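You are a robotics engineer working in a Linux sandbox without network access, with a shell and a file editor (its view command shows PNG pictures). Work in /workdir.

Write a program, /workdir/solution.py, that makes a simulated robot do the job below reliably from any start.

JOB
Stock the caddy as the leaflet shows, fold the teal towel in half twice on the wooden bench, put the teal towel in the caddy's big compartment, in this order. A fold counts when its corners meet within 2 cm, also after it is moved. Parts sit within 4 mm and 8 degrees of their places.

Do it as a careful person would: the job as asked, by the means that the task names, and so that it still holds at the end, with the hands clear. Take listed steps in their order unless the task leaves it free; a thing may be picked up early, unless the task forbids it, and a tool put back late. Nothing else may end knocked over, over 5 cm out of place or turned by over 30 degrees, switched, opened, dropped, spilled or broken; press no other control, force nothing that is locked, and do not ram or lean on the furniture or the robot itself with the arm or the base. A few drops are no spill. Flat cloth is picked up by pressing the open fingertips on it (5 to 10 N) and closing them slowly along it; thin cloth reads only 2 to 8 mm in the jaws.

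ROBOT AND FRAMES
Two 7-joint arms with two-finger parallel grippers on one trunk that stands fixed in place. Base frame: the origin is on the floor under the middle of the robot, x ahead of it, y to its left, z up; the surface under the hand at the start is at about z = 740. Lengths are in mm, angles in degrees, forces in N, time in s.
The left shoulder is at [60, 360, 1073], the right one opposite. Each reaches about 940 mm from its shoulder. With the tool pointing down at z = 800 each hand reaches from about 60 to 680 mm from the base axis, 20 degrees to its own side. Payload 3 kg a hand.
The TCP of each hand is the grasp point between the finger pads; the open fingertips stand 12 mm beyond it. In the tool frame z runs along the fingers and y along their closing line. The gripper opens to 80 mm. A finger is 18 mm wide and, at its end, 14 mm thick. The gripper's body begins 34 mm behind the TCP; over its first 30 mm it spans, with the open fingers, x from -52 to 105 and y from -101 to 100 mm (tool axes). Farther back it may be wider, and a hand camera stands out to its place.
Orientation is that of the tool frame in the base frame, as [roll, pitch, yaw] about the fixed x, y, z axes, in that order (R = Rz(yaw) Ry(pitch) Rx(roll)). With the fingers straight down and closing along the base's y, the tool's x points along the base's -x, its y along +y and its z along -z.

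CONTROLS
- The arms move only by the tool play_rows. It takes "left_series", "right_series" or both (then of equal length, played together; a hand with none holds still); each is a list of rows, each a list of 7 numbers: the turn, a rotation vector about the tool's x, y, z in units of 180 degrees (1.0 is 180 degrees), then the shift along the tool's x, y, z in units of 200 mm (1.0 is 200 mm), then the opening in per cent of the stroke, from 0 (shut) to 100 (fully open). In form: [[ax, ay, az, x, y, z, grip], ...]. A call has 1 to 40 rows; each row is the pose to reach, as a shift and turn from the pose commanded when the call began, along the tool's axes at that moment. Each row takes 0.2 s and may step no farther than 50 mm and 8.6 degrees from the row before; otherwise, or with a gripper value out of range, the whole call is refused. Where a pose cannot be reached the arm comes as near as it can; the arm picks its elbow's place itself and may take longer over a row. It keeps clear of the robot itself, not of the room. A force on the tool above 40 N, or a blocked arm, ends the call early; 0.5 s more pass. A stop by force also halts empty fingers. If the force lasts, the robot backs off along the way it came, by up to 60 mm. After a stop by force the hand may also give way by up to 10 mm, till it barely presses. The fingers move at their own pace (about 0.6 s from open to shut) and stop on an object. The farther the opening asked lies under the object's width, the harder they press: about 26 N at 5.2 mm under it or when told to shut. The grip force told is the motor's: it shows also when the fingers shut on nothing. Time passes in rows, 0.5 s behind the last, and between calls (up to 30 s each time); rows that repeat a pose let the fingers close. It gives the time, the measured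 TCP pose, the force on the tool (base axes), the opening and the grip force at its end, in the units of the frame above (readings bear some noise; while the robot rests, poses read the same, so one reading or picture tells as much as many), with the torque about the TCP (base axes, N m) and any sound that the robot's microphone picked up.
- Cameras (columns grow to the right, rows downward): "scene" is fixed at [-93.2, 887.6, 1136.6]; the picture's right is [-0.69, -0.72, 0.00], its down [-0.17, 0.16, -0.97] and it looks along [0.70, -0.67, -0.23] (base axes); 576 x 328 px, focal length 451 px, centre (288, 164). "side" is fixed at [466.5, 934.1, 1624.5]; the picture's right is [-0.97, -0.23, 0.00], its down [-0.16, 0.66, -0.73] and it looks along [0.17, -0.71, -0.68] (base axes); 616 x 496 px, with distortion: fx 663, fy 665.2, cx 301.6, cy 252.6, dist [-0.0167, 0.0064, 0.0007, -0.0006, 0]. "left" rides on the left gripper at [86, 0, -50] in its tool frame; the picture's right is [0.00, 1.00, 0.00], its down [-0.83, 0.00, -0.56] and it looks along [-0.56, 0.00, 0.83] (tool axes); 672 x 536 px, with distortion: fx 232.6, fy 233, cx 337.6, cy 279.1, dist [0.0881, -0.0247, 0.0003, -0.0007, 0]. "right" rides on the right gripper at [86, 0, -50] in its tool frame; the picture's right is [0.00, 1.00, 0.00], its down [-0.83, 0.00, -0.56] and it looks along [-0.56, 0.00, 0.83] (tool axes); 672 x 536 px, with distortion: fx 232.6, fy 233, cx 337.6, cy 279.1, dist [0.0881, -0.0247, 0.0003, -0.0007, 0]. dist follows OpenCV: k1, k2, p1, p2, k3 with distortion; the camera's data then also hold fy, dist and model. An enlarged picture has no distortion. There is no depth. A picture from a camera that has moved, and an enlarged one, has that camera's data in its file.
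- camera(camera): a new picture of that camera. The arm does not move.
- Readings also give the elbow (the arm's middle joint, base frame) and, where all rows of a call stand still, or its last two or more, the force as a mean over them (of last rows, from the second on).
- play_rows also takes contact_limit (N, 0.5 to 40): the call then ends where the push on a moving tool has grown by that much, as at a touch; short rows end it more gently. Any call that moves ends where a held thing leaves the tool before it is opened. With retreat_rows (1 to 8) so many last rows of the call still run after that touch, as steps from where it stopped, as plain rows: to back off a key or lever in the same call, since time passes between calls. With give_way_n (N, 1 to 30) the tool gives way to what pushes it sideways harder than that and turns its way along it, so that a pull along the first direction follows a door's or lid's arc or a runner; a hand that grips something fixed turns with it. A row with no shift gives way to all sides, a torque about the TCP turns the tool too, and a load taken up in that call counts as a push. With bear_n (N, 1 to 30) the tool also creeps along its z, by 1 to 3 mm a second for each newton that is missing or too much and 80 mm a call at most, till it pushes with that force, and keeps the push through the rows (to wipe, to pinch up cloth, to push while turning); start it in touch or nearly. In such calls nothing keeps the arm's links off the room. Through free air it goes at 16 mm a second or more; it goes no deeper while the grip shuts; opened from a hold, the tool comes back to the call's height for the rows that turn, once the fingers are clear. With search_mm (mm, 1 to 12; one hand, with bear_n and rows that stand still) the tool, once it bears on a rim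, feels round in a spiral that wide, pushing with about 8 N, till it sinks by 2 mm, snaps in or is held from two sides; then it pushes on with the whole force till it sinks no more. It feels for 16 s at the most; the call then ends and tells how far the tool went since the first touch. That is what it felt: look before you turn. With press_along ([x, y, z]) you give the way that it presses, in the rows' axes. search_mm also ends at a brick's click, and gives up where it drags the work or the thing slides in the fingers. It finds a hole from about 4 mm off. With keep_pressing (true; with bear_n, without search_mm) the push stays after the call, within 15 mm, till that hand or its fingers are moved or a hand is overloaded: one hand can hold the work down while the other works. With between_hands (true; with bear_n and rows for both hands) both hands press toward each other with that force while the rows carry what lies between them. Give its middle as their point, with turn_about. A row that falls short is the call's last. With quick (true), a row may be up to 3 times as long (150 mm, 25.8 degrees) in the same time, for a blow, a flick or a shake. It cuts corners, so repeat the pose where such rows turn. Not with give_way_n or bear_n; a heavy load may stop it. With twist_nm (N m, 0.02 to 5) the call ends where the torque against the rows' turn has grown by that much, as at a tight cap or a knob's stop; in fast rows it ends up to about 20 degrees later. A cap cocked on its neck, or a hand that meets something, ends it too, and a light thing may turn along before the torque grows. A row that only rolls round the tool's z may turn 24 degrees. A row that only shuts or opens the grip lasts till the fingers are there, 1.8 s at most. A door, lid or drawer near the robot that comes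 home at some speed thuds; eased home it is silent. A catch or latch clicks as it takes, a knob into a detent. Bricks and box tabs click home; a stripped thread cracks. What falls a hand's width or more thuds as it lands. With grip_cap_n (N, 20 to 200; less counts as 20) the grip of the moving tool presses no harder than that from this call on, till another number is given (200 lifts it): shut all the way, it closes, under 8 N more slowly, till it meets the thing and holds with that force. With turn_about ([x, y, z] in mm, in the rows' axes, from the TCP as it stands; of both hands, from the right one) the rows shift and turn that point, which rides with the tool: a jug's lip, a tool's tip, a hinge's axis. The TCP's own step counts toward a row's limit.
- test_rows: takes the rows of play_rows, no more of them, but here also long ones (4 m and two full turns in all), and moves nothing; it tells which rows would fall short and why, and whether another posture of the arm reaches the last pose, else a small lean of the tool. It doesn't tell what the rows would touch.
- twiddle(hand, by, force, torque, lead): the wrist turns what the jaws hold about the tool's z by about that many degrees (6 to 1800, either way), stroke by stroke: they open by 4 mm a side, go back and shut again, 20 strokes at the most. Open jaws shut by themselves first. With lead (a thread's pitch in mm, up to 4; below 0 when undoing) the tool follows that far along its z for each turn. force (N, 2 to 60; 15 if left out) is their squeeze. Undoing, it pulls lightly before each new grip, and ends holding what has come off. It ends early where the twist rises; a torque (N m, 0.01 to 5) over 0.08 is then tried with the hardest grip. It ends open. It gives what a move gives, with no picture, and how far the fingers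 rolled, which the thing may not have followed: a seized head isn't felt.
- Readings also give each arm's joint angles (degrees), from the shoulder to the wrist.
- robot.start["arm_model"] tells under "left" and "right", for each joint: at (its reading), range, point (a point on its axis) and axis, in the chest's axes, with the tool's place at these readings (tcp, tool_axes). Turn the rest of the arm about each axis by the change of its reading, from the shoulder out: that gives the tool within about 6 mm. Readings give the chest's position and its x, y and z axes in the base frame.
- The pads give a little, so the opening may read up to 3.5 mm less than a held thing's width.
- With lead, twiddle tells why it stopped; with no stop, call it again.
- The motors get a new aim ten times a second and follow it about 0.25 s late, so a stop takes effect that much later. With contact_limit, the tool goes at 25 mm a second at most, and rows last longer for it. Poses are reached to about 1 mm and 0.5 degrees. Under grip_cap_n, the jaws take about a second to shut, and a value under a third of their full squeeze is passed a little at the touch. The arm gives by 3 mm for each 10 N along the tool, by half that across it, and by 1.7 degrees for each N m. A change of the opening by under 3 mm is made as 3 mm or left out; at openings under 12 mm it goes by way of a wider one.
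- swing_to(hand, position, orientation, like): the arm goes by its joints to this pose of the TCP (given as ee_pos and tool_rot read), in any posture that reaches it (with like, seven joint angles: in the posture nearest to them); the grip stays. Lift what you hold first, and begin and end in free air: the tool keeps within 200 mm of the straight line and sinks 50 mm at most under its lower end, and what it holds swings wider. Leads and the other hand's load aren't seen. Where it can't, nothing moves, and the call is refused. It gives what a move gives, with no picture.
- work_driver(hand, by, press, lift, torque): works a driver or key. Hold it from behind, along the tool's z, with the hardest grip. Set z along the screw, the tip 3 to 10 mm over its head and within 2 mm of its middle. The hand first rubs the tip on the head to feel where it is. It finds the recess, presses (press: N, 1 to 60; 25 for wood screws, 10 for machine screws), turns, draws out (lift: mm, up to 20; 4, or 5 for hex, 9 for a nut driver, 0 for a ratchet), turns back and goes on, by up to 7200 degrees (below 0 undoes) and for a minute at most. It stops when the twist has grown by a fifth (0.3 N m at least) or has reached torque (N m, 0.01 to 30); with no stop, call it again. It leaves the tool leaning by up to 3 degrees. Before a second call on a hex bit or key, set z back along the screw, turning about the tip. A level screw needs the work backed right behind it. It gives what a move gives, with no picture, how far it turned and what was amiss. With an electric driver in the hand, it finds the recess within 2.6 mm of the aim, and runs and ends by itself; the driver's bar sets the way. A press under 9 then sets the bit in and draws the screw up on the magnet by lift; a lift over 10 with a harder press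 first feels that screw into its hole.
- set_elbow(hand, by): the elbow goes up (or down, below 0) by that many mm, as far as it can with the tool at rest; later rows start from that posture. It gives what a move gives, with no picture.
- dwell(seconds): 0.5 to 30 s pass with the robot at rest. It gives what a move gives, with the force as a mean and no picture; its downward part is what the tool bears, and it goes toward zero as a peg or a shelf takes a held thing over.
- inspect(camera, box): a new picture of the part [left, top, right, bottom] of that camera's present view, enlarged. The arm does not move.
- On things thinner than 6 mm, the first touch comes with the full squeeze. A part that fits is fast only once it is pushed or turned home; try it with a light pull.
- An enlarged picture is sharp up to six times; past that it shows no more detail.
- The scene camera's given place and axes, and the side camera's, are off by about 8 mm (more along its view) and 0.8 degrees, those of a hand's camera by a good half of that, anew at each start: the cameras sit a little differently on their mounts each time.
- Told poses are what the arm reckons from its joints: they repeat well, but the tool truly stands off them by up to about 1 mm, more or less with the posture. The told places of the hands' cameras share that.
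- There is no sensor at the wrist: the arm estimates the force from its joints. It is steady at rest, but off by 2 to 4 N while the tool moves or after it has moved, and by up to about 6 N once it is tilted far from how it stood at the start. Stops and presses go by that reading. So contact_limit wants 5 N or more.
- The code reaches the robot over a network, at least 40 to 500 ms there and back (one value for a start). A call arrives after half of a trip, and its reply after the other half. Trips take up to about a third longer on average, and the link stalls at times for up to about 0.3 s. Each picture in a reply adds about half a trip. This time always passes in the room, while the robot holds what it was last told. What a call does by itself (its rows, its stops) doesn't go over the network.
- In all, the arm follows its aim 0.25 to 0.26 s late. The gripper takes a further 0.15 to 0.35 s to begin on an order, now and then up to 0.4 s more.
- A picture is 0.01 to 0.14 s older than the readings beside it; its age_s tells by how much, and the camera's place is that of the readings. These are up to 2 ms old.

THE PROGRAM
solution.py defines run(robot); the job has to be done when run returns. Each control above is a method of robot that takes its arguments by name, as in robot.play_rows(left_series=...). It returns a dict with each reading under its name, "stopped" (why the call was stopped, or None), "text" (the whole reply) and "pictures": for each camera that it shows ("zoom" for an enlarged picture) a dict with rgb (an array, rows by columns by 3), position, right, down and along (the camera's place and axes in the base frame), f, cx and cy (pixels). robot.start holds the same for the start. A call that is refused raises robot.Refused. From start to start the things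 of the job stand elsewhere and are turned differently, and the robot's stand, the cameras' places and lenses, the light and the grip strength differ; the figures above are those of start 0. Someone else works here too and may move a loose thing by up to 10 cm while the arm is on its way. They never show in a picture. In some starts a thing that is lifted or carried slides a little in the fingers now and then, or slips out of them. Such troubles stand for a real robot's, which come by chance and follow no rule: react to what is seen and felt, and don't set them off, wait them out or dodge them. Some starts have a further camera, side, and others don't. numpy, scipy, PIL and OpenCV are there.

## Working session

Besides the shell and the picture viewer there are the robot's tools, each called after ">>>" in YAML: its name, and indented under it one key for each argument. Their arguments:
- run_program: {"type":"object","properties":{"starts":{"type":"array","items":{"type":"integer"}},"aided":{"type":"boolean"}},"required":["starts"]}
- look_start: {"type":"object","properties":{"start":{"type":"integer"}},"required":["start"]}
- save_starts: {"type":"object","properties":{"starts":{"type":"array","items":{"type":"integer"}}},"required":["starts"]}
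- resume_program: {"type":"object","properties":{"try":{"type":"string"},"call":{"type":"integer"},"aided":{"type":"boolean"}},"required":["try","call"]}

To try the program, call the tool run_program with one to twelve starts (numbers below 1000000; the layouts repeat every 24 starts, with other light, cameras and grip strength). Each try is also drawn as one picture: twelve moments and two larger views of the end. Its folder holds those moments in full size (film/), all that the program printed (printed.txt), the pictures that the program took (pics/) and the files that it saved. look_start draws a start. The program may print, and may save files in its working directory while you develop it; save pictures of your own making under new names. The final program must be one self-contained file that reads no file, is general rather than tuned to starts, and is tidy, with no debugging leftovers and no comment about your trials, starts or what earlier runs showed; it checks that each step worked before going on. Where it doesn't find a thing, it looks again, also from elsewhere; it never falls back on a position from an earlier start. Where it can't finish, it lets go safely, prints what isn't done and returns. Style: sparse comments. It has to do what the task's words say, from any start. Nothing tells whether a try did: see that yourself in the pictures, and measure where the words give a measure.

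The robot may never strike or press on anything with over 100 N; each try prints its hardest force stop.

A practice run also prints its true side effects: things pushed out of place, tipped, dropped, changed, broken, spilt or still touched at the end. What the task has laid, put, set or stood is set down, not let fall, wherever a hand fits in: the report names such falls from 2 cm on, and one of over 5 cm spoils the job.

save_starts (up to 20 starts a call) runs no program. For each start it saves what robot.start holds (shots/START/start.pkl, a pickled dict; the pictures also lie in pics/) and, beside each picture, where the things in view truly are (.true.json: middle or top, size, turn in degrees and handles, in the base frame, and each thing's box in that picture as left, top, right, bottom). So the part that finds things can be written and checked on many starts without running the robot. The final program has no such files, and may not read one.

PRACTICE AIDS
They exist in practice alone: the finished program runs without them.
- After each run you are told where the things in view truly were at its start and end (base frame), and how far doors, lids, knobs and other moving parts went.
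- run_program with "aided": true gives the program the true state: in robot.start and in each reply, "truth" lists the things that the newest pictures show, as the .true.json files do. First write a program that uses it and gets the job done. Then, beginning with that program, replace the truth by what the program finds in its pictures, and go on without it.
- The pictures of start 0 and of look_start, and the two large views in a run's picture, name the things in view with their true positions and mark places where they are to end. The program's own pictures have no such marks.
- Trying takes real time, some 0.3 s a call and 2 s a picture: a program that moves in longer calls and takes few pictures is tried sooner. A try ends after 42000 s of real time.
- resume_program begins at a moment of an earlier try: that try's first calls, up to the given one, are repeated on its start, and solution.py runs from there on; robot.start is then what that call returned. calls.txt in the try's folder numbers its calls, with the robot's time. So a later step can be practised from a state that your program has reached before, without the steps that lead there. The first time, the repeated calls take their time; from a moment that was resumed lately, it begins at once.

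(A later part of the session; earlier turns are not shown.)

>>> run_program:
  starts: [74,76,78,80,82,84,86,87,89,91,93,95]
  aided: true

```text
start 74: the program ran to its end; ended at 479 s after 263 calls; force stops 0; side effects: caddy pink was dropped, not set down; caddy blue was dropped, not set down; caddy purple was dropped, not set down; picture: runs/058_start74/film.png
truly, at the start (base frame, mm): grey caddy middle [802.0, 132.0, 762.0], turned -92.0 degrees; green brush middle [702.0, 425.0, 758.0], turned -90.0 degrees; red brush middle [702.0, 385.0, 758.0], turned -90.0 degrees; yellow brush middle [702.0, 345.0, 758.0], turned -90.0 degrees; orange bottle middle [901.0, 475.0, 801.0], turned -121.0 degrees; blue bottle middle [908.0, 351.0, 805.0], turned -90.0 degrees; purple jar middle [834.0, 349.0, 768.0], turned -90.0 degrees; pink jar middle [834.0, 421.0, 768.0], turned -90.0 degrees; teal towel middle [701.0, -235.0, 761.0], its own corners [[719.0, -247.0, 741.0], [729.0, -325.0, 741.0], [712.0, -287.0, 778.0], [614.0, -123.0, 741.0]], 31% lying open; wooden bench top [980.0, 150.0, 740.0], turned -90.0 degrees; caddy's big compartment top [776.0, 168.0, 744.0], turned -92.0 degrees
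truly, at the end (base frame, mm): grey caddy middle [781.0, 134.0, 762.0], turned -92.0 degrees; green brush middle [886.0, 85.0, 821.0], turned 135.0 degrees; red brush middle [891.0, 175.0, 821.0], turned -147.0 degrees; yellow brush middle [889.0, 130.0, 821.0], turned -139.0 degrees; orange bottle middle [885.0, 22.0, 805.0], turned -79.0 degrees; blue bottle middle [893.0, 239.0, 805.0], turned -156.0 degrees; purple jar middle [797.0, 24.0, 768.0], turned -76.0 degrees; pink jar middle [702.0, 28.0, 768.0], turned -111.0 degrees; teal towel middle [701.0, -235.0, 761.0], its own corners [[719.0, -247.0, 741.0], [729.0, -325.0, 741.0], [712.0, -287.0, 778.0], [614.0, -123.0, 741.0]], 31% lying open; wooden bench top [980.0, 150.0, 740.0], turned -90.0 degrees; caddy's big compartment top [755.0, 170.0, 744.0], turned -92.0 degrees; white drying tray middle [780.0, 383.0, 749.0], turned -89.0 degrees; caddy leaflet middle [1078.0, 202.0, 873.0], turned -87.0 degrees

start 76: the program ran to its end; ended at 1046 s after 1049 calls; force stops 0; side effects: caddy red on the floor; caddy orange was dropped, not set down; caddy blue was dropped, not set down; caddy purple was dropped, not set down; picture: runs/058_start76/film.png
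truly, at the start (base frame, mm): grey caddy middle [724.0, 17.0, 762.0], turned 84.0 degrees; green brush middle [652.0, 375.0, 758.0], turned -90.0 degrees; red brush middle [652.0, 335.0, 758.0], turned -90.0 degrees; yellow brush middle [652.0, 295.0, 758.0], turned -90.0 degrees; orange bottle middle [858.0, 369.0, 805.0], turned -90.0 degrees; blue bottle middle [840.0, 314.0, 805.0], turned 94.0 degrees; purple jar middle [784.0, 299.0, 768.0], turned -90.0 degrees; pink jar middle [784.0, 371.0, 768.0], turned -90.0 degrees; teal towel middle [694.0, -329.0, 760.0], its own corners [[721.0, -332.0, 741.0], [739.0, -429.0, 741.0], [687.0, -381.0, 781.0], [625.0, -211.0, 741.0]], 31% lying open; wooden bench top [930.0, 100.0, 740.0], turned -90.0 degrees; caddy's big compartment top [749.0, -20.0, 744.0], turned 84.0 degrees; white drying tray middle [730.0, 335.0, 749.0], turned -90.0 degrees
truly, at the end (base frame, mm): grey caddy middle [725.0, 15.0, 762.0], turned 84.0 degrees; green brush middle [622.0, 69.0, 821.0], turned -135.0 degrees; red brush middle [-168.0, -641.0, 9.0], turned 129.0 degrees; yellow brush middle [619.0, 25.0, 821.0], turned -148.0 degrees; orange bottle middle [630.0, 132.0, 805.0], turned -134.0 degrees; blue bottle middle [608.0, -82.0, 805.0], turned 79.0 degrees; purple jar middle [681.0, 137.0, 779.0], turned 164.0 degrees; pink jar middle [811.0, 115.0, 768.0], turned -145.0 degrees; teal towel middle [694.0, -329.0, 760.0], its own corners [[721.0, -332.0, 741.0], [739.0, -429.0, 741.0], [687.0, -381.0, 781.0], [625.0, -211.0, 741.0]], 31% lying open; wooden bench top [930.0, 100.0, 740.0], turned -90.0 degrees; caddy's big compartment top [749.0, -23.0, 744.0], turned 84.0 degrees; white drying tray middle [731.0, 336.0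, 749.0], turned -90.0 degrees; caddy leaflet middle [1053.0, 152.0, 873.0], turned -98.0 degrees
solution.py:867: RuntimeWarning: Mean of empty slice.
  weights = np.where(lengthwise, lengthwise.mean(), 1 - lengthwise.mean()) ** -0.6
  ret = ret.dtype.type(ret / rcount)

start 78: the program ran to its end; ended at 1297 s after 681 calls; force stops 0; side effects: none; picture: runs/058_start78/film.png
truly, at the start (base frame, mm): grey caddy middle [701.0, 140.0, 762.0], turned -90.0 degrees; green brush middle [652.0, 425.0, 758.0], turned -90.0 degrees; red brush middle [652.0, 385.0, 758.0], turned -90.0 degrees; yellow brush middle [652.0, 345.0, 758.0], turned -90.0 degrees; orange bottle middle [828.0, 550.0, 801.0], turned 118.0 degrees; blue bottle middle [858.0, 351.0, 805.0], turned -90.0 degrees; purple jar middle [784.0, 349.0, 768.0], turned -90.0 degrees; pink jar middle [784.0, 421.0, 768.0], turned -90.0 degrees; teal towel middle [737.0, -293.0, 761.0], its own corners [[758.0, -289.0, 741.0], [810.0, -362.0, 741.0], [766.0, -322.0, 794.0], [628.0, -208.0, 741.0]], 30% lying open; wooden bench top [930.0, 150.0, 740.0], turned -90.0 degrees; caddy's big compartment top [673.0, 176.0, 744.0], turned -90.0 degrees; white drying tray middle [730.0, 385.0, 749.0], turned -90.0 degrees
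truly, at the end (base frame, mm): grey caddy middle [701.0, 140.0, 762.0], turned -90.0 degrees; green brush middle [856.0, 62.0, 773.0], turned -82.0 degrees; red brush middle [907.0, 210.0, 749.0], turned -127.0 degrees; yellow brush middle [808.0, 139.0, 821.0], turned -158.0 degrees; orange bottle middle [860.0, 291.0, 761.0], turned 38.0 degrees; blue bottle middle [809.0, 247.0, 805.0], turned -112.0 degrees; purple jar middle [721.0, 32.0, 768.0], turned -99.0 degrees; pink jar middle [625.0, 33.0, 768.0], turned -125.0 degrees; teal towel middle [737.0, -293.0, 761.0], its own corners [[758.0, -289.0, 741.0], [810.0, -362.0, 741.0], [766.0, -322.0, 794.0], [628.0, -208.0, 741.0]], 30% lying open; wooden bench top [930.0, 150.0, 740.0], turned -90.0 degrees; caddy's big compartment top [673.0, 175.0, 744.0], turned -90.0 degrees; white drying tray middle [730.0, 385.0, 749.0], turned -90.0 degrees

start 80: the program ran to its end; ended at 1194 s after 603 calls; force stops 0; side effects: none; picture: runs/058_start80/film.png
truly, at the start (base frame, mm): grey caddy middle [713.0, 70.0, 762.0], turned -76.0 degrees; green brush middle [652.0, 375.0, 758.0], turned -90.0 degrees; red brush middle [652.0, 335.0, 758.0], turned -90.0 degrees; yellow brush middle [652.0, 295.0, 758.0], turned -90.0 degrees; orange bottle middle [824.0, 456.0, 801.0], turned 86.0 degrees; blue bottle middle [858.0, 301.0, 805.0], turned -90.0 degrees; purple jar middle [784.0, 299.0, 768.0], turned -90.0 degrees; pink jar middle [784.0, 371.0, 768.0], turned -90.0 degrees; teal towel middle [660.0, -402.0, 759.0], its own corners [[673.0, -369.0, 741.0], [749.0, -450.0, 741.0], [686.0, -431.0, 788.0], [526.0, -356.0, 741.0]], 29% lying open; wooden bench top [930.0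, 100.0, 740.0], turned -90.0 degrees; caddy's big compartment top [677.0, 97.0, 744.0], turned -76.0 degrees
truly, at the end (base frame, mm): grey caddy middle [716.0, 69.0, 762.0], turned -76.0 degrees; green brush middle [883.0, 94.0, 749.0], turned 35.0 degrees; red brush middle [875.0, 154.0, 749.0], turned 35.0 degrees; yellow brush middle [819.0, 96.0, 821.0], turned 157.0 degrees; orange bottle middle [847.0, -10.0, 805.0], turned 4.0 degrees; blue bottle middle [793.0, 201.0, 805.0], turned -72.0 degrees; purple jar middle [763.0, -30.0, 768.0], turned -126.0 degrees; pink jar middle [668.0, -55.0, 768.0], turned -125.0 degrees; teal towel middle [660.0, -402.0, 759.0], its own corners [[673.0, -369.0, 741.0], [749.0, -450.0, 741.0], [686.0, -431.0, 788.0], [526.0, -356.0, 741.0]], 29% lying open; wooden bench top [930.0, 100.0, 740.0], turned -90.0 degrees; caddy's big compartment top [681.0, 97.0, 744.0], turned -76.0 degrees; white drying tray middle [731.0, 336.0, 749.0], turned -90.0 degrees

start 82: the program crashed; ended at 43 s after 21 calls; force stops 0; side effects: none; picture: runs/058_start82/film.png
truly, at the start (base frame, mm): grey caddy middle [720.0, 27.0, 762.0], turned -13.0 degrees; green brush middle [652.0, 325.0, 758.0], turned -90.0 degrees; red brush middle [652.0, 285.0, 758.0], turned -90.0 degrees; yellow brush middle [652.0, 245.0, 758.0], turned -90.0 degrees; orange bottle middle [877.0, 401.0, 801.0], turned -143.0 degrees; blue bottle middle [841.0, 241.0, 805.0], turned -167.0 degrees; purple jar middle [784.0, 249.0, 768.0], turned -90.0 degrees; pink jar middle [784.0, 321.0, 768.0], turned -90.0 degrees; teal towel middle [743.0, -430.0, 759.0], its own corners [[762.0, -427.0, 741.0], [805.0, -502.0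, 741.0], [771.0, -460.0, 794.0], [637.0, -333.0, 741.0]], 30% lying open; wooden bench top [930.0, 50.0, 740.0], turned -90.0 degrees; caddy's big compartment top [679.0, 8.0, 744.0], turned -13.0 degrees; white drying tray middle [730.0, 285.0, 749.0], turned -90.0 degrees
truly, at the end (base frame, mm): grey caddy middle [720.0, 27.0, 762.0], turned -13.0 degrees; green brush middle [652.0, 325.0, 758.0], turned -90.0 degrees; red brush middle [652.0, 285.0, 758.0], turned -90.0 degrees; yellow brush middle [652.0, 245.0, 758.0], turned -90.0 degrees; orange bottle middle [877.0, 401.0, 801.0], turned -143.0 degrees; blue bottle middle [841.0, 241.0, 805.0], turned -167.0 degrees; purple jar middle [784.0, 249.0, 768.0], turned -90.0 degrees; pink jar middle [784.0, 321.0, 768.0], turned -90.0 degrees; teal towel middle [743.0, -430.0, 759.0], its own corners [[762.0, -427.0, 741.0], [805.0, -502.0, 741.0], [771.0, -460.0, 794.0], [637.0, -333.0, 741.0]], 30% lying open; wooden bench top [930.0, 50.0, 740.0], turned -90.0 degrees; caddy's big compartment top [679.0, 8.0, 744.0], turned -13.0 degrees; white drying tray middle [730.0, 285.0, 749.0], turned -90.0 degrees
Traceback (most recent call last):
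  File "solution.py", line 2134, in run
    room = get_bearings(hands)
  File "solution.py", line 1515, in get_bearings
    return Room(bench_corner(bench_view), caddy)
  File "solution.py", line 1080, in __init__
    self.plan = Plan(corner + 5, (caddy.xy[0] + 260, corner[1] + 1235), 3.0)
                     ~~~~~~~^~~
TypeError: unsupported operand type(s) for +: 'NoneType' and 'int'

start 84: the program ran to its end; ended at 1320 s after 987 calls; force stops 1, the hardest at 40 N; side effects: none; picture: runs/058_start84/film.png
truly, at the start (base frame, mm): grey caddy middle [728.0, 109.0, 762.0], turned -178.0 degrees; green brush middle [652.0, 425.0, 758.0], turned -90.0 degrees; red brush middle [652.0, 385.0, 758.0], turned -90.0 degrees; yellow brush middle [652.0, 345.0, 758.0], turned -90.0 degrees; orange bottle middle [881.0, 508.0, 801.0], turned 46.0 degrees; blue bottle middle [858.0, 351.0, 805.0], turned -90.0 degrees; purple jar middle [784.0, 349.0, 768.0], turned -90.0 degrees; pink jar middle [784.0, 421.0, 768.0], turned -90.0 degrees; teal towel middle [719.0, -330.0, 763.0], its own corners [[733.0, -319.0, 741.0], [799.0, -386.0, 741.0], [743.0, -368.0, 787.0], [608.0, -233.0, 741.0]], 31% lying open; wooden bench top [930.0, 150.0, 740.0], turned -90.0 degrees; caddy's big compartment top [762.0, 138.0, 744.0], turned -178.0 degrees
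truly, at the end (base frame, mm): grey caddy middle [694.0, 104.0, 762.0], turned -177.0 degrees; green brush middle [655.0, -6.0, 821.0], turned -156.0 degrees; red brush middle [746.0, -1.0, 821.0], turned 112.0 degrees; yellow brush middle [701.0, -3.0, 821.0], turned 111.0 degrees; orange bottle middle [598.0, 59.0, 783.0], turned -171.0 degrees; blue bottle middle [808.0, 3.0, 805.0], turned -110.0 degrees; purple jar middle [784.0, 351.0, 768.0], turned -88.0 degrees; pink jar middle [584.0, 207.0, 781.0], turned 10.0 degrees; teal towel middle [719.0, -330.0, 763.0], its own corners [[733.0, -319.0, 741.0], [799.0, -386.0, 741.0], [743.0, -368.0, 787.0], [608.0, -233.0, 741.0]], 31% lying open; wooden bench top [930.0, 150.0, 740.0], turned -90.0 degrees; caddy's big compartment top [728.0, 134.0, 744.0], turned -177.0 degrees; white drying tray middle [730.0, 385.0, 749.0], turned -90.0 degrees

start 86: the program ran to its end; ended at 1508 s after 790 calls; force stops 0; side effects: none; picture: runs/058_start86/film.png
truly, at the start (base frame, mm): grey caddy middle [720.0, 16.0, 762.0], turned -79.0 degrees; green brush middle [652.0, 325.0, 758.0], turned -90.0 degrees; red brush middle [652.0, 285.0, 758.0], turned -90.0 degrees; yellow brush middle [652.0, 245.0, 758.0], turned -90.0 degrees; orange bottle middle [887.0, 391.0, 801.0], turned 49.0 degrees; blue bottle middle [858.0, 251.0, 805.0], turned -90.0 degrees; purple jar middle [784.0, 249.0, 768.0], turned -90.0 degrees; pink jar middle [784.0, 321.0, 768.0], turned -90.0 degrees; teal towel middle [744.0, -402.0, 759.0], its own corners [[762.0, -409.0, 741.0], [774.0, -503.0, 741.0], [735.0, -454.0, 781.0], [688.0, -275.0, 741.0]], 31% lying open; wooden bench top [930.0,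 50.0, 740.0], turned -90.0 degrees; caddy's big compartment top [686.0, 45.0, 744.0], turned -79.0 degrees
truly, at the end (base frame, mm): grey caddy middle [720.0, 17.0, 762.0], turned -79.0 degrees; green brush middle [834.0, -6.0, 821.0], turned -137.0 degrees; red brush middle [817.0, 81.0, 821.0], turned -160.0 degrees; yellow brush middle [913.0, 49.0, 749.0], turned -140.0 degrees; orange bottle middle [846.0, -68.0, 805.0], turned -65.0 degrees; blue bottle middle [803.0, 143.0, 805.0], turned 161.0 degrees; purple jar middle [686.0, 45.0, 765.0], turned 1.0 degrees; pink jar middle [666.0, -104.0, 768.0], turned -126.0 degrees; teal towel middle [744.0, -402.0, 759.0], its own corners [[762.0, -409.0, 741.0], [774.0, -503.0, 741.0], [735.0, -454.0, 781.0], [688.0, -275.0, 741.0]], 31% lying open; wooden bench top [930.0, 50.0, 740.0], turned -90.0 degrees; caddy's big compartment top [686.0, 46.0, 744.0], turned -79.0 degrees; white drying tray middle [730.0, 284.0, 749.0], turned -90.0 degrees; caddy leaflet middle [1061.0, -2.0, 873.0], turned -81.0 degrees
solution.py:867: RuntimeWarning: Mean of empty slice.
  weights = np.where(lengthwise, lengthwise.mean(), 1 - lengthwise.mean()) ** -0.6
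  ret = ret.dtype.type(ret / rcount)

start 87: the program ran to its end; ended at 883 s after 680 calls; force stops 0; side effects: none; picture: runs/058_start87/film.png
truly, at the start (base frame, mm): grey caddy middle [738.0, -65.0, 762.0], turned 142.0 degrees; green brush middle [652.0, 275.0, 758.0], turned -90.0 degrees; red brush middle [652.0, 235.0, 758.0], turned -90.0 degrees; yellow brush middle [652.0, 195.0, 758.0], turned -90.0 degrees; orange bottle middle [932.0, 357.0, 801.0], turned -46.0 degrees; blue bottle middle [858.0, 201.0, 805.0], turned -90.0 degrees; purple jar middle [784.0, 199.0, 768.0], turned -90.0 degrees; pink jar middle [784.0, 271.0, 768.0], turned -90.0 degrees; teal towel middle [680.0, -484.0, 761.0], its own corners [[697.0, -478.0, 742.0], [758.0, -556.0, 741.0], [713.0, -519.0, 796.0], [566.0, -396.0, 741.0]], 30% lying open; wooden bench top [930.0, 0.0, 740.0], turned -90.0 degrees; caddy's big compartment top [782.0, -65.0, 744.0], turned 142.0 degrees
truly, at the end (base frame, mm): grey caddy middle [738.0, -66.0, 762.0], turned 142.0 degrees; green brush middle [636.0, -121.0, 821.0], turned 82.0 degrees; red brush middle [592.0, 235.0, 758.0], turned -91.0 degrees; yellow brush middle [672.0, -149.0, 821.0], turned -52.0 degrees; orange bottle middle [586.0, -83.0, 805.0], turned -148.0 degrees; blue bottle middle [756.0, -218.0, 805.0], turned -143.0 degrees; purple jar middle [640.0, -13.0, 768.0], turned 161.0 degrees; pink jar middle [700.0, 61.0, 768.0], turned -71.0 degrees; teal towel middle [680.0, -484.0, 761.0], its own corners [[697.0, -478.0, 742.0], [758.0, -556.0, 741.0], [713.0, -519.0, 796.0], [566.0, -396.0, 741.0]], 30% lying open; wooden bench top [930.0, 0.0, 740.0], turned -90.0 degrees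; caddy's big compartment top [782.0, -65.0, 744.0], turned 142.0 degrees; white drying tray middle [730.0, 235.0, 749.0], turned -90.0 degrees
truly, parts that move: brown box right back ear turns from 90 (shut) to 0 (open) degrees: 0 at the start, 0 to 0 on the way, 0 at the end

start 89: the program ran to its end; ended at 1592 s after 864 calls; force stops 1, the hardest at 47 N; side effects: none; picture: runs/058_start89/film.png
truly, at the start (base frame, mm): grey caddy middle [741.0, -44.0, 762.0], turned -121.0 degrees; green brush middle [652.0, 275.0, 758.0], turned -90.0 degrees; red brush middle [652.0, 235.0, 758.0], turned -90.0 degrees; yellow brush middle [652.0, 195.0, 758.0], turned -90.0 degrees; orange bottle middle [864.0, 347.0, 801.0], turned -133.0 degrees; blue bottle middle [858.0, 201.0, 805.0], turned -90.0 degrees; purple jar middle [784.0, 199.0, 768.0], turned -90.0 degrees; pink jar middle [784.0, 271.0, 768.0], turned -90.0 degrees; teal towel middle [769.0, -411.0, 761.0], its own corners [[787.0, -421.0, 741.0], [771.0, -494.0, 742.0], [802.0, -441.0, 789.0], [709.0, -292.0, 741.0]], 26% lying open; wooden bench top [930.0, 0.0, 740.0], turned -90.0 degrees; caddy's big compartment top [736.0, 1.0, 744.0], turned -121.0 degrees; white drying tray middle [730.0, 235.0, 749.0], turned -90.0 degrees
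truly, at the end (base frame, mm): grey caddy middle [722.0, -44.0, 762.0], turned -121.0 degrees; green brush middle [790.0, -137.0, 821.0], turned -151.0 degrees; red brush middle [885.0, -74.0, 773.0], turned -118.0 degrees; yellow brush middle [658.0, 195.0, 748.0], turned -86.0 degrees; orange bottle middle [758.0, -192.0, 805.0], turned -89.0 degrees; blue bottle middle [905.0, 171.0, 758.0], turned -126.0 degrees; purple jar middle [684.0, -146.0, 768.0], turned -132.0 degrees; pink jar middle [600.0, -97.0, 768.0], turned 90.0 degrees; teal towel middle [769.0, -411.0, 761.0], its own corners [[787.0, -421.0, 741.0], [771.0, -494.0, 742.0], [802.0, -441.0, 789.0], [709.0, -292.0, 741.0]], 26% lying open; wooden bench top [930.0, 0.0, 740.0], turned -90.0 degrees; caddy's big compartment top [716.0, 1.0, 744.0], turned -121.0 degrees; white drying tray middle [727.0, 69.0, 777.0], turned -31.0 degrees

start 91: the program crashed; ended at 80 s after 39 calls; force stops 0; side effects: none; picture: runs/058_start91/film.png
truly, at the start (base frame, mm): grey caddy middle [731.0, 67.0, 762.0], turned -169.0 degrees; green brush middle [652.0, 375.0, 758.0], turned -90.0 degrees; red brush middle [652.0, 335.0, 758.0], turned -90.0 degrees; yellow brush middle [652.0, 295.0, 758.0], turned -90.0 degrees; orange bottle middle [858.0, 369.0, 805.0], turned -90.0 degrees; blue bottle middle [861.0, 312.0, 805.0], turned -123.0 degrees; purple jar middle [784.0, 299.0, 768.0], turned -90.0 degrees; pink jar middle [784.0, 371.0, 768.0], turned -90.0 degrees; teal towel middle [672.0, -261.0, 761.0], its own corners [[682.0, -240.0, 741.0], [732.0, -328.0, 741.0], [714.0, -281.0, 787.0], [559.0, -172.0, 741.0]], 28% lying open; wooden bench top [930.0, 100.0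, 740.0], turned -90.0 degrees; caddy's big compartment top [760.0, 101.0, 744.0], turned -169.0 degrees; white drying tray middle [730.0, 335.0, 749.0], turned -90.0 degrees
truly, at the end (base frame, mm): grey caddy middle [731.0, 67.0, 762.0], turned -169.0 degrees; green brush middle [652.0, 375.0, 758.0], turned -90.0 degrees; red brush middle [652.0, 335.0, 758.0], turned -90.0 degrees; yellow brush middle [652.0, 295.0, 758.0], turned -90.0 degrees; orange bottle middle [858.0, 369.0, 805.0], turned -90.0 degrees; blue bottle middle [861.0, 312.0, 805.0], turned -123.0 degrees; purple jar middle [784.0, 299.0, 768.0], turned -90.0 degrees; pink jar middle [784.0, 371.0, 768.0], turned -90.0 degrees; teal towel middle [672.0, -261.0, 761.0], its own corners [[682.0, -240.0, 741.0], [732.0, -328.0, 741.0], [714.0, -281.0, 787.0], [559.0, -172.0, 741.0]], 28% lying open; wooden bench top [930.0, 100.0, 740.0], turned -90.0 degrees; caddy's big compartment top [760.0, 101.0, 744.0], turned -169.0 degrees
Traceback (most recent call last):
  File "solution.py", line 2137, in run
    find_parts(hands, room, KINDS); draw_caddy_near(hands, room)
    ~~~~~~~~~~^^^^^^^^^^^^^^^^^^^^
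  File "solution.py", line 1220, in find_parts
    raise Failed("not found: " + ", ".join(f"the {c} {KINDS[c].name}" for c in missing))
<run_path>.Failed: not found: the purple jar

start 93: the program ran to its end; ended at 2016 s after 1113 calls; force stops 0; side effects: none; picture: runs/058_start93/film.png
truly, at the start (base frame, mm): grey caddy middle [729.0, -1.0, 762.0], turned -165.0 degrees; green brush middle [652.0, 325.0, 758.0], turned -90.0 degrees; red brush middle [652.0, 285.0, 758.0], turned -90.0 degrees; yellow brush middle [652.0, 245.0, 758.0], turned -90.0 degrees; orange bottle middle [902.0, 416.0, 801.0], turned 96.0 degrees; blue bottle middle [858.0, 251.0, 805.0], turned -90.0 degrees; purple jar middle [784.0, 249.0, 768.0], turned -90.0 degrees; pink jar middle [784.0, 321.0, 768.0], turned -90.0 degrees; teal towel middle [712.0, -405.0, 761.0], its own corners [[725.0, -366.0, 741.0], [786.0, -460.0, 741.0], [722.0, -458.0, 788.0], [601.0, -316.0, 741.0]], 31% lying open; wooden bench top [930.0, 50.0, 740.0], turned -90.0 degrees; caddy's big compartment top [756.0, 36.0, 744.0], turned -165.0 degrees; white drying tray middle [730.0, 285.0, 749.0], turned -90.0 degrees
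truly, at the end (base frame, mm): grey caddy middle [710.0, 0.0, 762.0], turned -165.0 degrees; green brush middle [781.0, 54.0, 753.0], turned -29.0 degrees; red brush middle [782.0, -18.0, 753.0], turned 114.0 degrees; yellow brush middle [773.0, -48.0, 752.0], turned 111.0 degrees; orange bottle middle [634.0, -132.0, 805.0], turned 100.0 degrees; blue bottle middle [891.0, 119.0, 758.0], turned -31.0 degrees; purple jar middle [611.0, -48.0, 768.0], turned -121.0 degrees; pink jar middle [587.0, 46.0, 768.0], turned -55.0 degrees; teal towel middle [712.0, -405.0, 761.0], its own corners [[725.0, -366.0, 741.0], [786.0, -460.0, 741.0], [722.0, -458.0, 788.0], [601.0, -316.0, 741.0]], 31% lying open; wooden bench top [930.0, 50.0, 740.0], turned -90.0 degrees; caddy's big compartment top [737.0, 36.0, 744.0], turned -165.0 degrees; white drying tray middle [730.0, 285.0, 749.0], turned -90.0 degrees

start 95: the program ran to its end; ended at 1212 s after 680 calls; force stops 0; side effects: none; picture: runs/058_start95/film.png
truly, at the start (base frame, mm): grey caddy middle [761.0, -15.0, 762.0], turned 80.0 degrees; green brush middle [652.0, 325.0, 758.0], turned -90.0 degrees; red brush middle [652.0, 285.0, 758.0], turned -90.0 degrees; yellow brush middle [652.0, 245.0, 758.0], turned -90.0 degrees; orange bottle middle [858.0, 319.0, 805.0], turned -90.0 degrees; blue bottle middle [858.0, 251.0, 805.0], turned -90.0 degrees; purple jar middle [784.0, 249.0, 768.0], turned -90.0 degrees; pink jar middle [784.0, 321.0, 768.0], turned -90.0 degrees; teal towel middle [675.0, -389.0, 760.0], its own corners [[693.0, -356.0, 744.0], [747.0, -450.0, 741.0], [689.0, -429.0, 793.0], [582.0, -299.0, 741.0]], 30% lying open; wooden bench top [930.0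, 50.0, 740.0], turned -90.0 degrees; caddy's big compartment top [783.0, -54.0, 744.0], turned 80.0 degrees
truly, at the end (base frame, mm): grey caddy middle [761.0, -15.0, 762.0], turned 80.0 degrees; green brush middle [652.0, 325.0, 758.0], turned -90.0 degrees; red brush middle [648.0, -41.0, 821.0], turned -132.0 degrees; yellow brush middle [652.0, 245.0, 758.0], turned -90.0 degrees; orange bottle middle [675.0, 109.0, 805.0], turned -106.0 degrees; blue bottle middle [637.0, -103.0, 805.0], turned -160.0 degrees; purple jar middle [759.0, 94.0, 768.0], turned -65.0 degrees; pink jar middle [855.0, 77.0, 768.0], turned -53.0 degrees; teal towel middle [675.0, -389.0, 760.0], its own corners [[693.0, -356.0, 744.0], [747.0, -450.0, 741.0], [689.0, -429.0, 793.0], [582.0, -299.0, 741.0]], 30% lying open; wooden bench top [930.0, 50.0, 740.0], turned -90.0 degrees; caddy's big compartment top [783.0, -54.0, 744.0], turned 80.0 degrees; white drying tray middle [730.0, 285.0, 749.0], turned -90.0 degrees; caddy leaflet middle [1045.0, 59.0, 873.0], turned -91.0 degrees
```

```bash
cd /workdir; for s in 74 76 78 80; do echo "== $s"; grep -E "DROP|located|TRUE [a-z]+ \[|FAILED|END|MISSED|STOCKED" runs/058_start$s/log.txt | grep -v "TRUE tilt" | cut -c1-130 | awk '{k=$0; sub(/^ *[0-9]+ +[0-9.]+ /,"",k); if ($3=="located"||$3=="TRUE") {c[$4]++; if (c[$4]>6) next} print}'; done
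```

```text
== 74
 50 102.2 DROP green 12 of 26
 63 125.1   TRUE green [742,353,769] 83 err 1.4 tilt 83.4
 63 125.1 located green from [766,311] at [670,373,760] [9.6,-2.7,1.2] 34.0
 82 165.8 STOCKED green
 82 165.8 END green [-1.2,1.3] 0
109 211.0 STOCKED yellow
109 211.0 END yellow [-1.1,1] 0
128 243.2 STOCKED red
128 243.2 END red [0.3,0] 0
147 275.6 STOCKED orange
147 275.6 END orange [-0.3,0.6] 0
160 294.7 DROP blue 14 of 15
173 318.7   TRUE blue [893,239,805] 0 err 1.0 tilt 0.0
173 318.7 located blue from [896,237] at [894,238,744] [0,0,10] 27.5
173 318.7 STOCKED blue
173 318.7 END blue [-0.7,2.8] 0
186 347.7 DROP purple 10 of 21
199 369.4   TRUE purple [820,231,768] 0 err 1.7 tilt 0.0
199 369.4 located purple from [816,187] at [821,230,743] [0,0,10] 35.4
218 402.9 STOCKED purple
218 402.9 END purple [-1.4,-0.5] 0
231 422.5 DROP pink 14 of 21
244 445.8   TRUE pink [712,98,768] 0 err 1.8 tilt 0.0
244 445.8 located pink from [724,94] at [713,97,743] [0,0,10] 39.0
263 478.7 STOCKED pink
263 478.7 END pink [0.1,0.1] 0
== 76
 50 103.8   TRUE red [-168,-641,9] 88 err 1287.8 tilt 0.0
 50 103.8 located red from [615,-16] at [614,-18,744] [0,0,10] 18.8
 59 123.2   TRUE red [-168,-641,9] 88 err 1286.9 tilt 0.0
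 59 123.2 located red from [724,16] at [614,-20,744] [0,0,10] 18.9
 68 143.1   TRUE red [-168,-641,9] 88 err 1656.1 tilt 88.9
 68 143.1 located red from [784,316] at [1028,314,781] [-3.6,-9.3,0.2] 22.1
102 235.8 FAILED red the red brush is not to be found
103 237.1 END red [-781,-624] 88
122 271.6 STOCKED yellow
122 271.6 END yellow [1.1,0.3] 0
135 293.5 DROP green 26 of 27
148 319.3   TRUE green [623,72,821] 0 err 1.0 tilt 0.0
148 319.3 located green from [620,74] at [622,71,744] [0,0,10] 28.5
148 319.3 STOCKED green
148 319.3 END green [0.3,-0.1] 0
161 346.9 DROP blue 21 of 24
175 374.1   TRUE blue [608,-80,805] 0 err 0.6 tilt 0.0
175 374.1 located blue from [608,-81] at [608,-81,744] [0,0,10] 26.2
175 374.1 STOCKED blue
175 374.1 END blue [1.4,-0] 0
191 410.8 DROP orange 19 of 20
204 432.3   TRUE orange [617,235,758] 90 err 1.0 tilt 89.7
204 432.3 located orange from [630,135] at [563,208,758] [9,4.3,0.1] 32.1
256 496.6   TRUE orange [753,-21,762] 90 err 1.1 tilt 89.2
256 496.6 located orange from [748,-33] at [753,-83,762] [0,10,0.1] 33.5
296 544.2   TRUE orange [757,16,762] 90 err 0.8 tilt 89.0
296 544.2 located orange from [748,24] at [754,-45,762] [0.4,10,0.2] 33.7
394 645.4 STOCKED orange
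394 645.4 END orange [0.8,0.1] 0
413 674.6 STOCKED pink
413 674.6 END pink [-0.1,0.9] 0
426 694.8 DROP purple 17 of 22
439 717.1   TRUE purple [715,122,778] 72 err 1.4 tilt 71.9
439 717.1 located purple from [716,124] at [720,143,770] [-2.1,-9.3,3.1] 32.4
466 775.4   TRUE purple [681,137,779] 98 err 1.7 tilt 99.0
466 775.4 located purple from [713,110] at [678,112,783] [1.4,9.8,-1.6] 32.7
563 818.5   TRUE purple [681,137,779] 98 err 2.2 tilt 98.9
563 818.5 located purple from [678,112] at [678,112,782] [1.6,9.7,-1.5] 32.3
1048 1040.2 FAILED purple the purple jar is not in its socket
1049 1046.2 END purple [-34.2,14.3] 98
== 78
 37  74.3 DROP green 22 of 26
 50  99.1   TRUE green [853,64,774] 110 err 0.7 tilt 110.8
 50  99.1 located green from [805,97] at [786,91,802] [8.7,-3.5,-3.6] 36.6
 63 133.1   TRUE green [853,64,774] 110 err 0.9 tilt 110.8
 63 133.1 located green from [786,91] at [787,91,802] [8.6,-3.5,-3.6] 37.5
 76 168.0   TRUE green [853,64,774] 110 err 0.8 tilt 110.8
 76 168.0 located green from [787,91] at [787,91,802] [8.7,-3.5,-3.6] 37.8
141 340.6 FAILED green the green brush is not in its socket
142 347.9 END green [44.8,-29.8] 110
176 371.5 DROP yellow 20 of 21
189 399.5   TRUE yellow [670,176,753] 88 err 1.1 tilt 88.9
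189 399.5 located yellow from [676,175] at [616,230,751] [7.1,-7,0.2] 43.1
208 439.6 STOCKED yellow
208 439.6 END yellow [-0.4,0.4] 0
221 460.0 DROP red 20 of 26
234 482.1   TRUE red [913,216,749] 88 err 1.5 tilt 88.9
234 482.1 located red from [785,212] at [858,269,747] [7.2,-7,0.2] 34.2
243 506.6   TRUE red [913,216,749] 88 err 0.5 tilt 88.7
243 506.6 located red from [894,234] at [858,269,747] [7.2,-7,0.2] 31.4
256 537.5   TRUE red [913,216,749] 88 err 0.7 tilt 88.9
256 537.5 located red from [858,269] at [858,269,748] [7.2,-7,0.2] 34.5
334 723.5 FAILED red the red brush is not in its socket
335 728.5 END red [104,32] 88
349 749.4 DROP orange 13 of 23
362 770.6   TRUE orange [860,291,761] 99 err 22.6 tilt 86.9
362 770.6 located orange from [815,239] at [790,335,763] [8.4,-5.4,0.5] 22.5
419 802.1 MISSED 38.2 [-3.2,-2.4,22.2]
438 835.9   TRUE orange [860,291,761] 99 err 1.4 tilt 98.4
438 835.9 located orange from [880,274] at [809,321,771] [8.5,-5,-1.5] 29.6
499 866.6 MISSED 38.4 [-0.3,-2,12.2]
515 893.6   TRUE orange [860,291,761] 99 err 1.3 tilt 98.3
515 893.6 located orange from [895,269] at [809,321,770] [8.5,-5.1,-1.4] 28.8
600 1160.4 FAILED orange the orange bottle is not to be found
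601 1168.9 END orange [53,261] 99
620 1197.5 STOCKED blue
620 1197.5 END blue [0.3,0.5] 0
643 1234.3   TRUE purple [715,111,768] 0 err 2.4 tilt 0.0
643 1234.3 located purple from [722,48] at [717,111,743] [0,0,10] 34.4
662 1267.1 STOCKED purple
662 1267.1 END purple [-0.4,1] 0
681 1297.0 STOCKED pink
681 1297.0 END pink [0.1,1.3] 0
== 80
 40  86.1 DROP green 18 of 26
 53 113.3   TRUE green [907,121,749] 88 err 2.3 tilt 89.0
 53 113.3 located green from [777,139] at [847,168,747] [7.7,-6.4,0.2] 30.8
 66 148.8   TRUE green [907,121,749] 88 err 2.1 tilt 88.9
 66 148.8 located green from [847,168] at [846,169,748] [7.7,-6.4,0.2] 30.6
 79 185.9   TRUE green [907,121,749] 88 err 2.7 tilt 88.6
 79 185.9 located green from [846,169] at [846,169,748] [7.7,-6.4,0.2] 29.1
144 359.1 FAILED green the green brush is not in its socket
145 366.1 END green [80.6,70.8] 88
186 430.9   TRUE yellow [686,104,753] 88 err 1.3 tilt 89.0
186 430.9 located yellow from [657,114] at [628,155,751] [7.4,-6.8,0.2] 39.0
205 473.0 STOCKED yellow
205 473.0 END yellow [-0.2,0.9] 0
218 494.6 DROP red 16 of 25
231 518.5   TRUE red [875,154,749] 88 err 2.5 tilt 87.4
231 518.5 located red from [753,202] at [915,87,744] [-5.3,8.5,0.4] 30.2
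239 545.4   TRUE red [875,154,749] 88 err 1.2 tilt 87.5
239 545.4 located red from [889,129] at [915,87,746] [-5.2,8.5,0.4] 27.6
252 583.5   TRUE red [875,154,749] 88 err 0.6 tilt 87.8
252 583.5 located red from [900,87] at [916,88,746] [-5.2,8.5,0.4] 26.3
339 804.6 FAILED red the red brush is not in its socket
340 812.1 END red [68.1,16.8] 88
356 837.1 DROP orange 28 of 31
369 868.2   TRUE orange [847,-9,805] 0 err 0.1 tilt 0.0
369 868.2 located orange from [842,-10] at [847,-9,744] [0,0,10] 24.7
369 868.2 STOCKED orange
369 868.2 END orange [2.8,2] 0
389 911.7 STOCKED blue
389 911.7 END blue [1.9,0.4] 0
402 930.9 DROP purple 9 of 21
415 954.5   TRUE purple [713,370,766] 88 err 2.3 tilt 87.5
415 954.5 located purple from [774,162] at [704,392,763] [4.4,-9,0.4] 28.9
424 981.1   TRUE purple [713,370,766] 88 err 1.0 tilt 88.8
424 981.1 located purple from [726,347] at [702,392,765] [4.5,-8.9,0.2] 34.3
486 1025.8 MISSED 55.9 [0.2,0.1,17.8]
502 1053.8   TRUE purple [713,370,766] 88 err 1.7 tilt 87.8
502 1053.8 located purple from [721,353] at [702,390,764] [4.5,-8.9,0.4] 34.0
584 1161.6 STOCKED purple
584 1161.6 END purple [2.2,1.3] 0
603 1193.3 STOCKED pink
603 1193.3 END pink [1.4,-0.1] 0
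```

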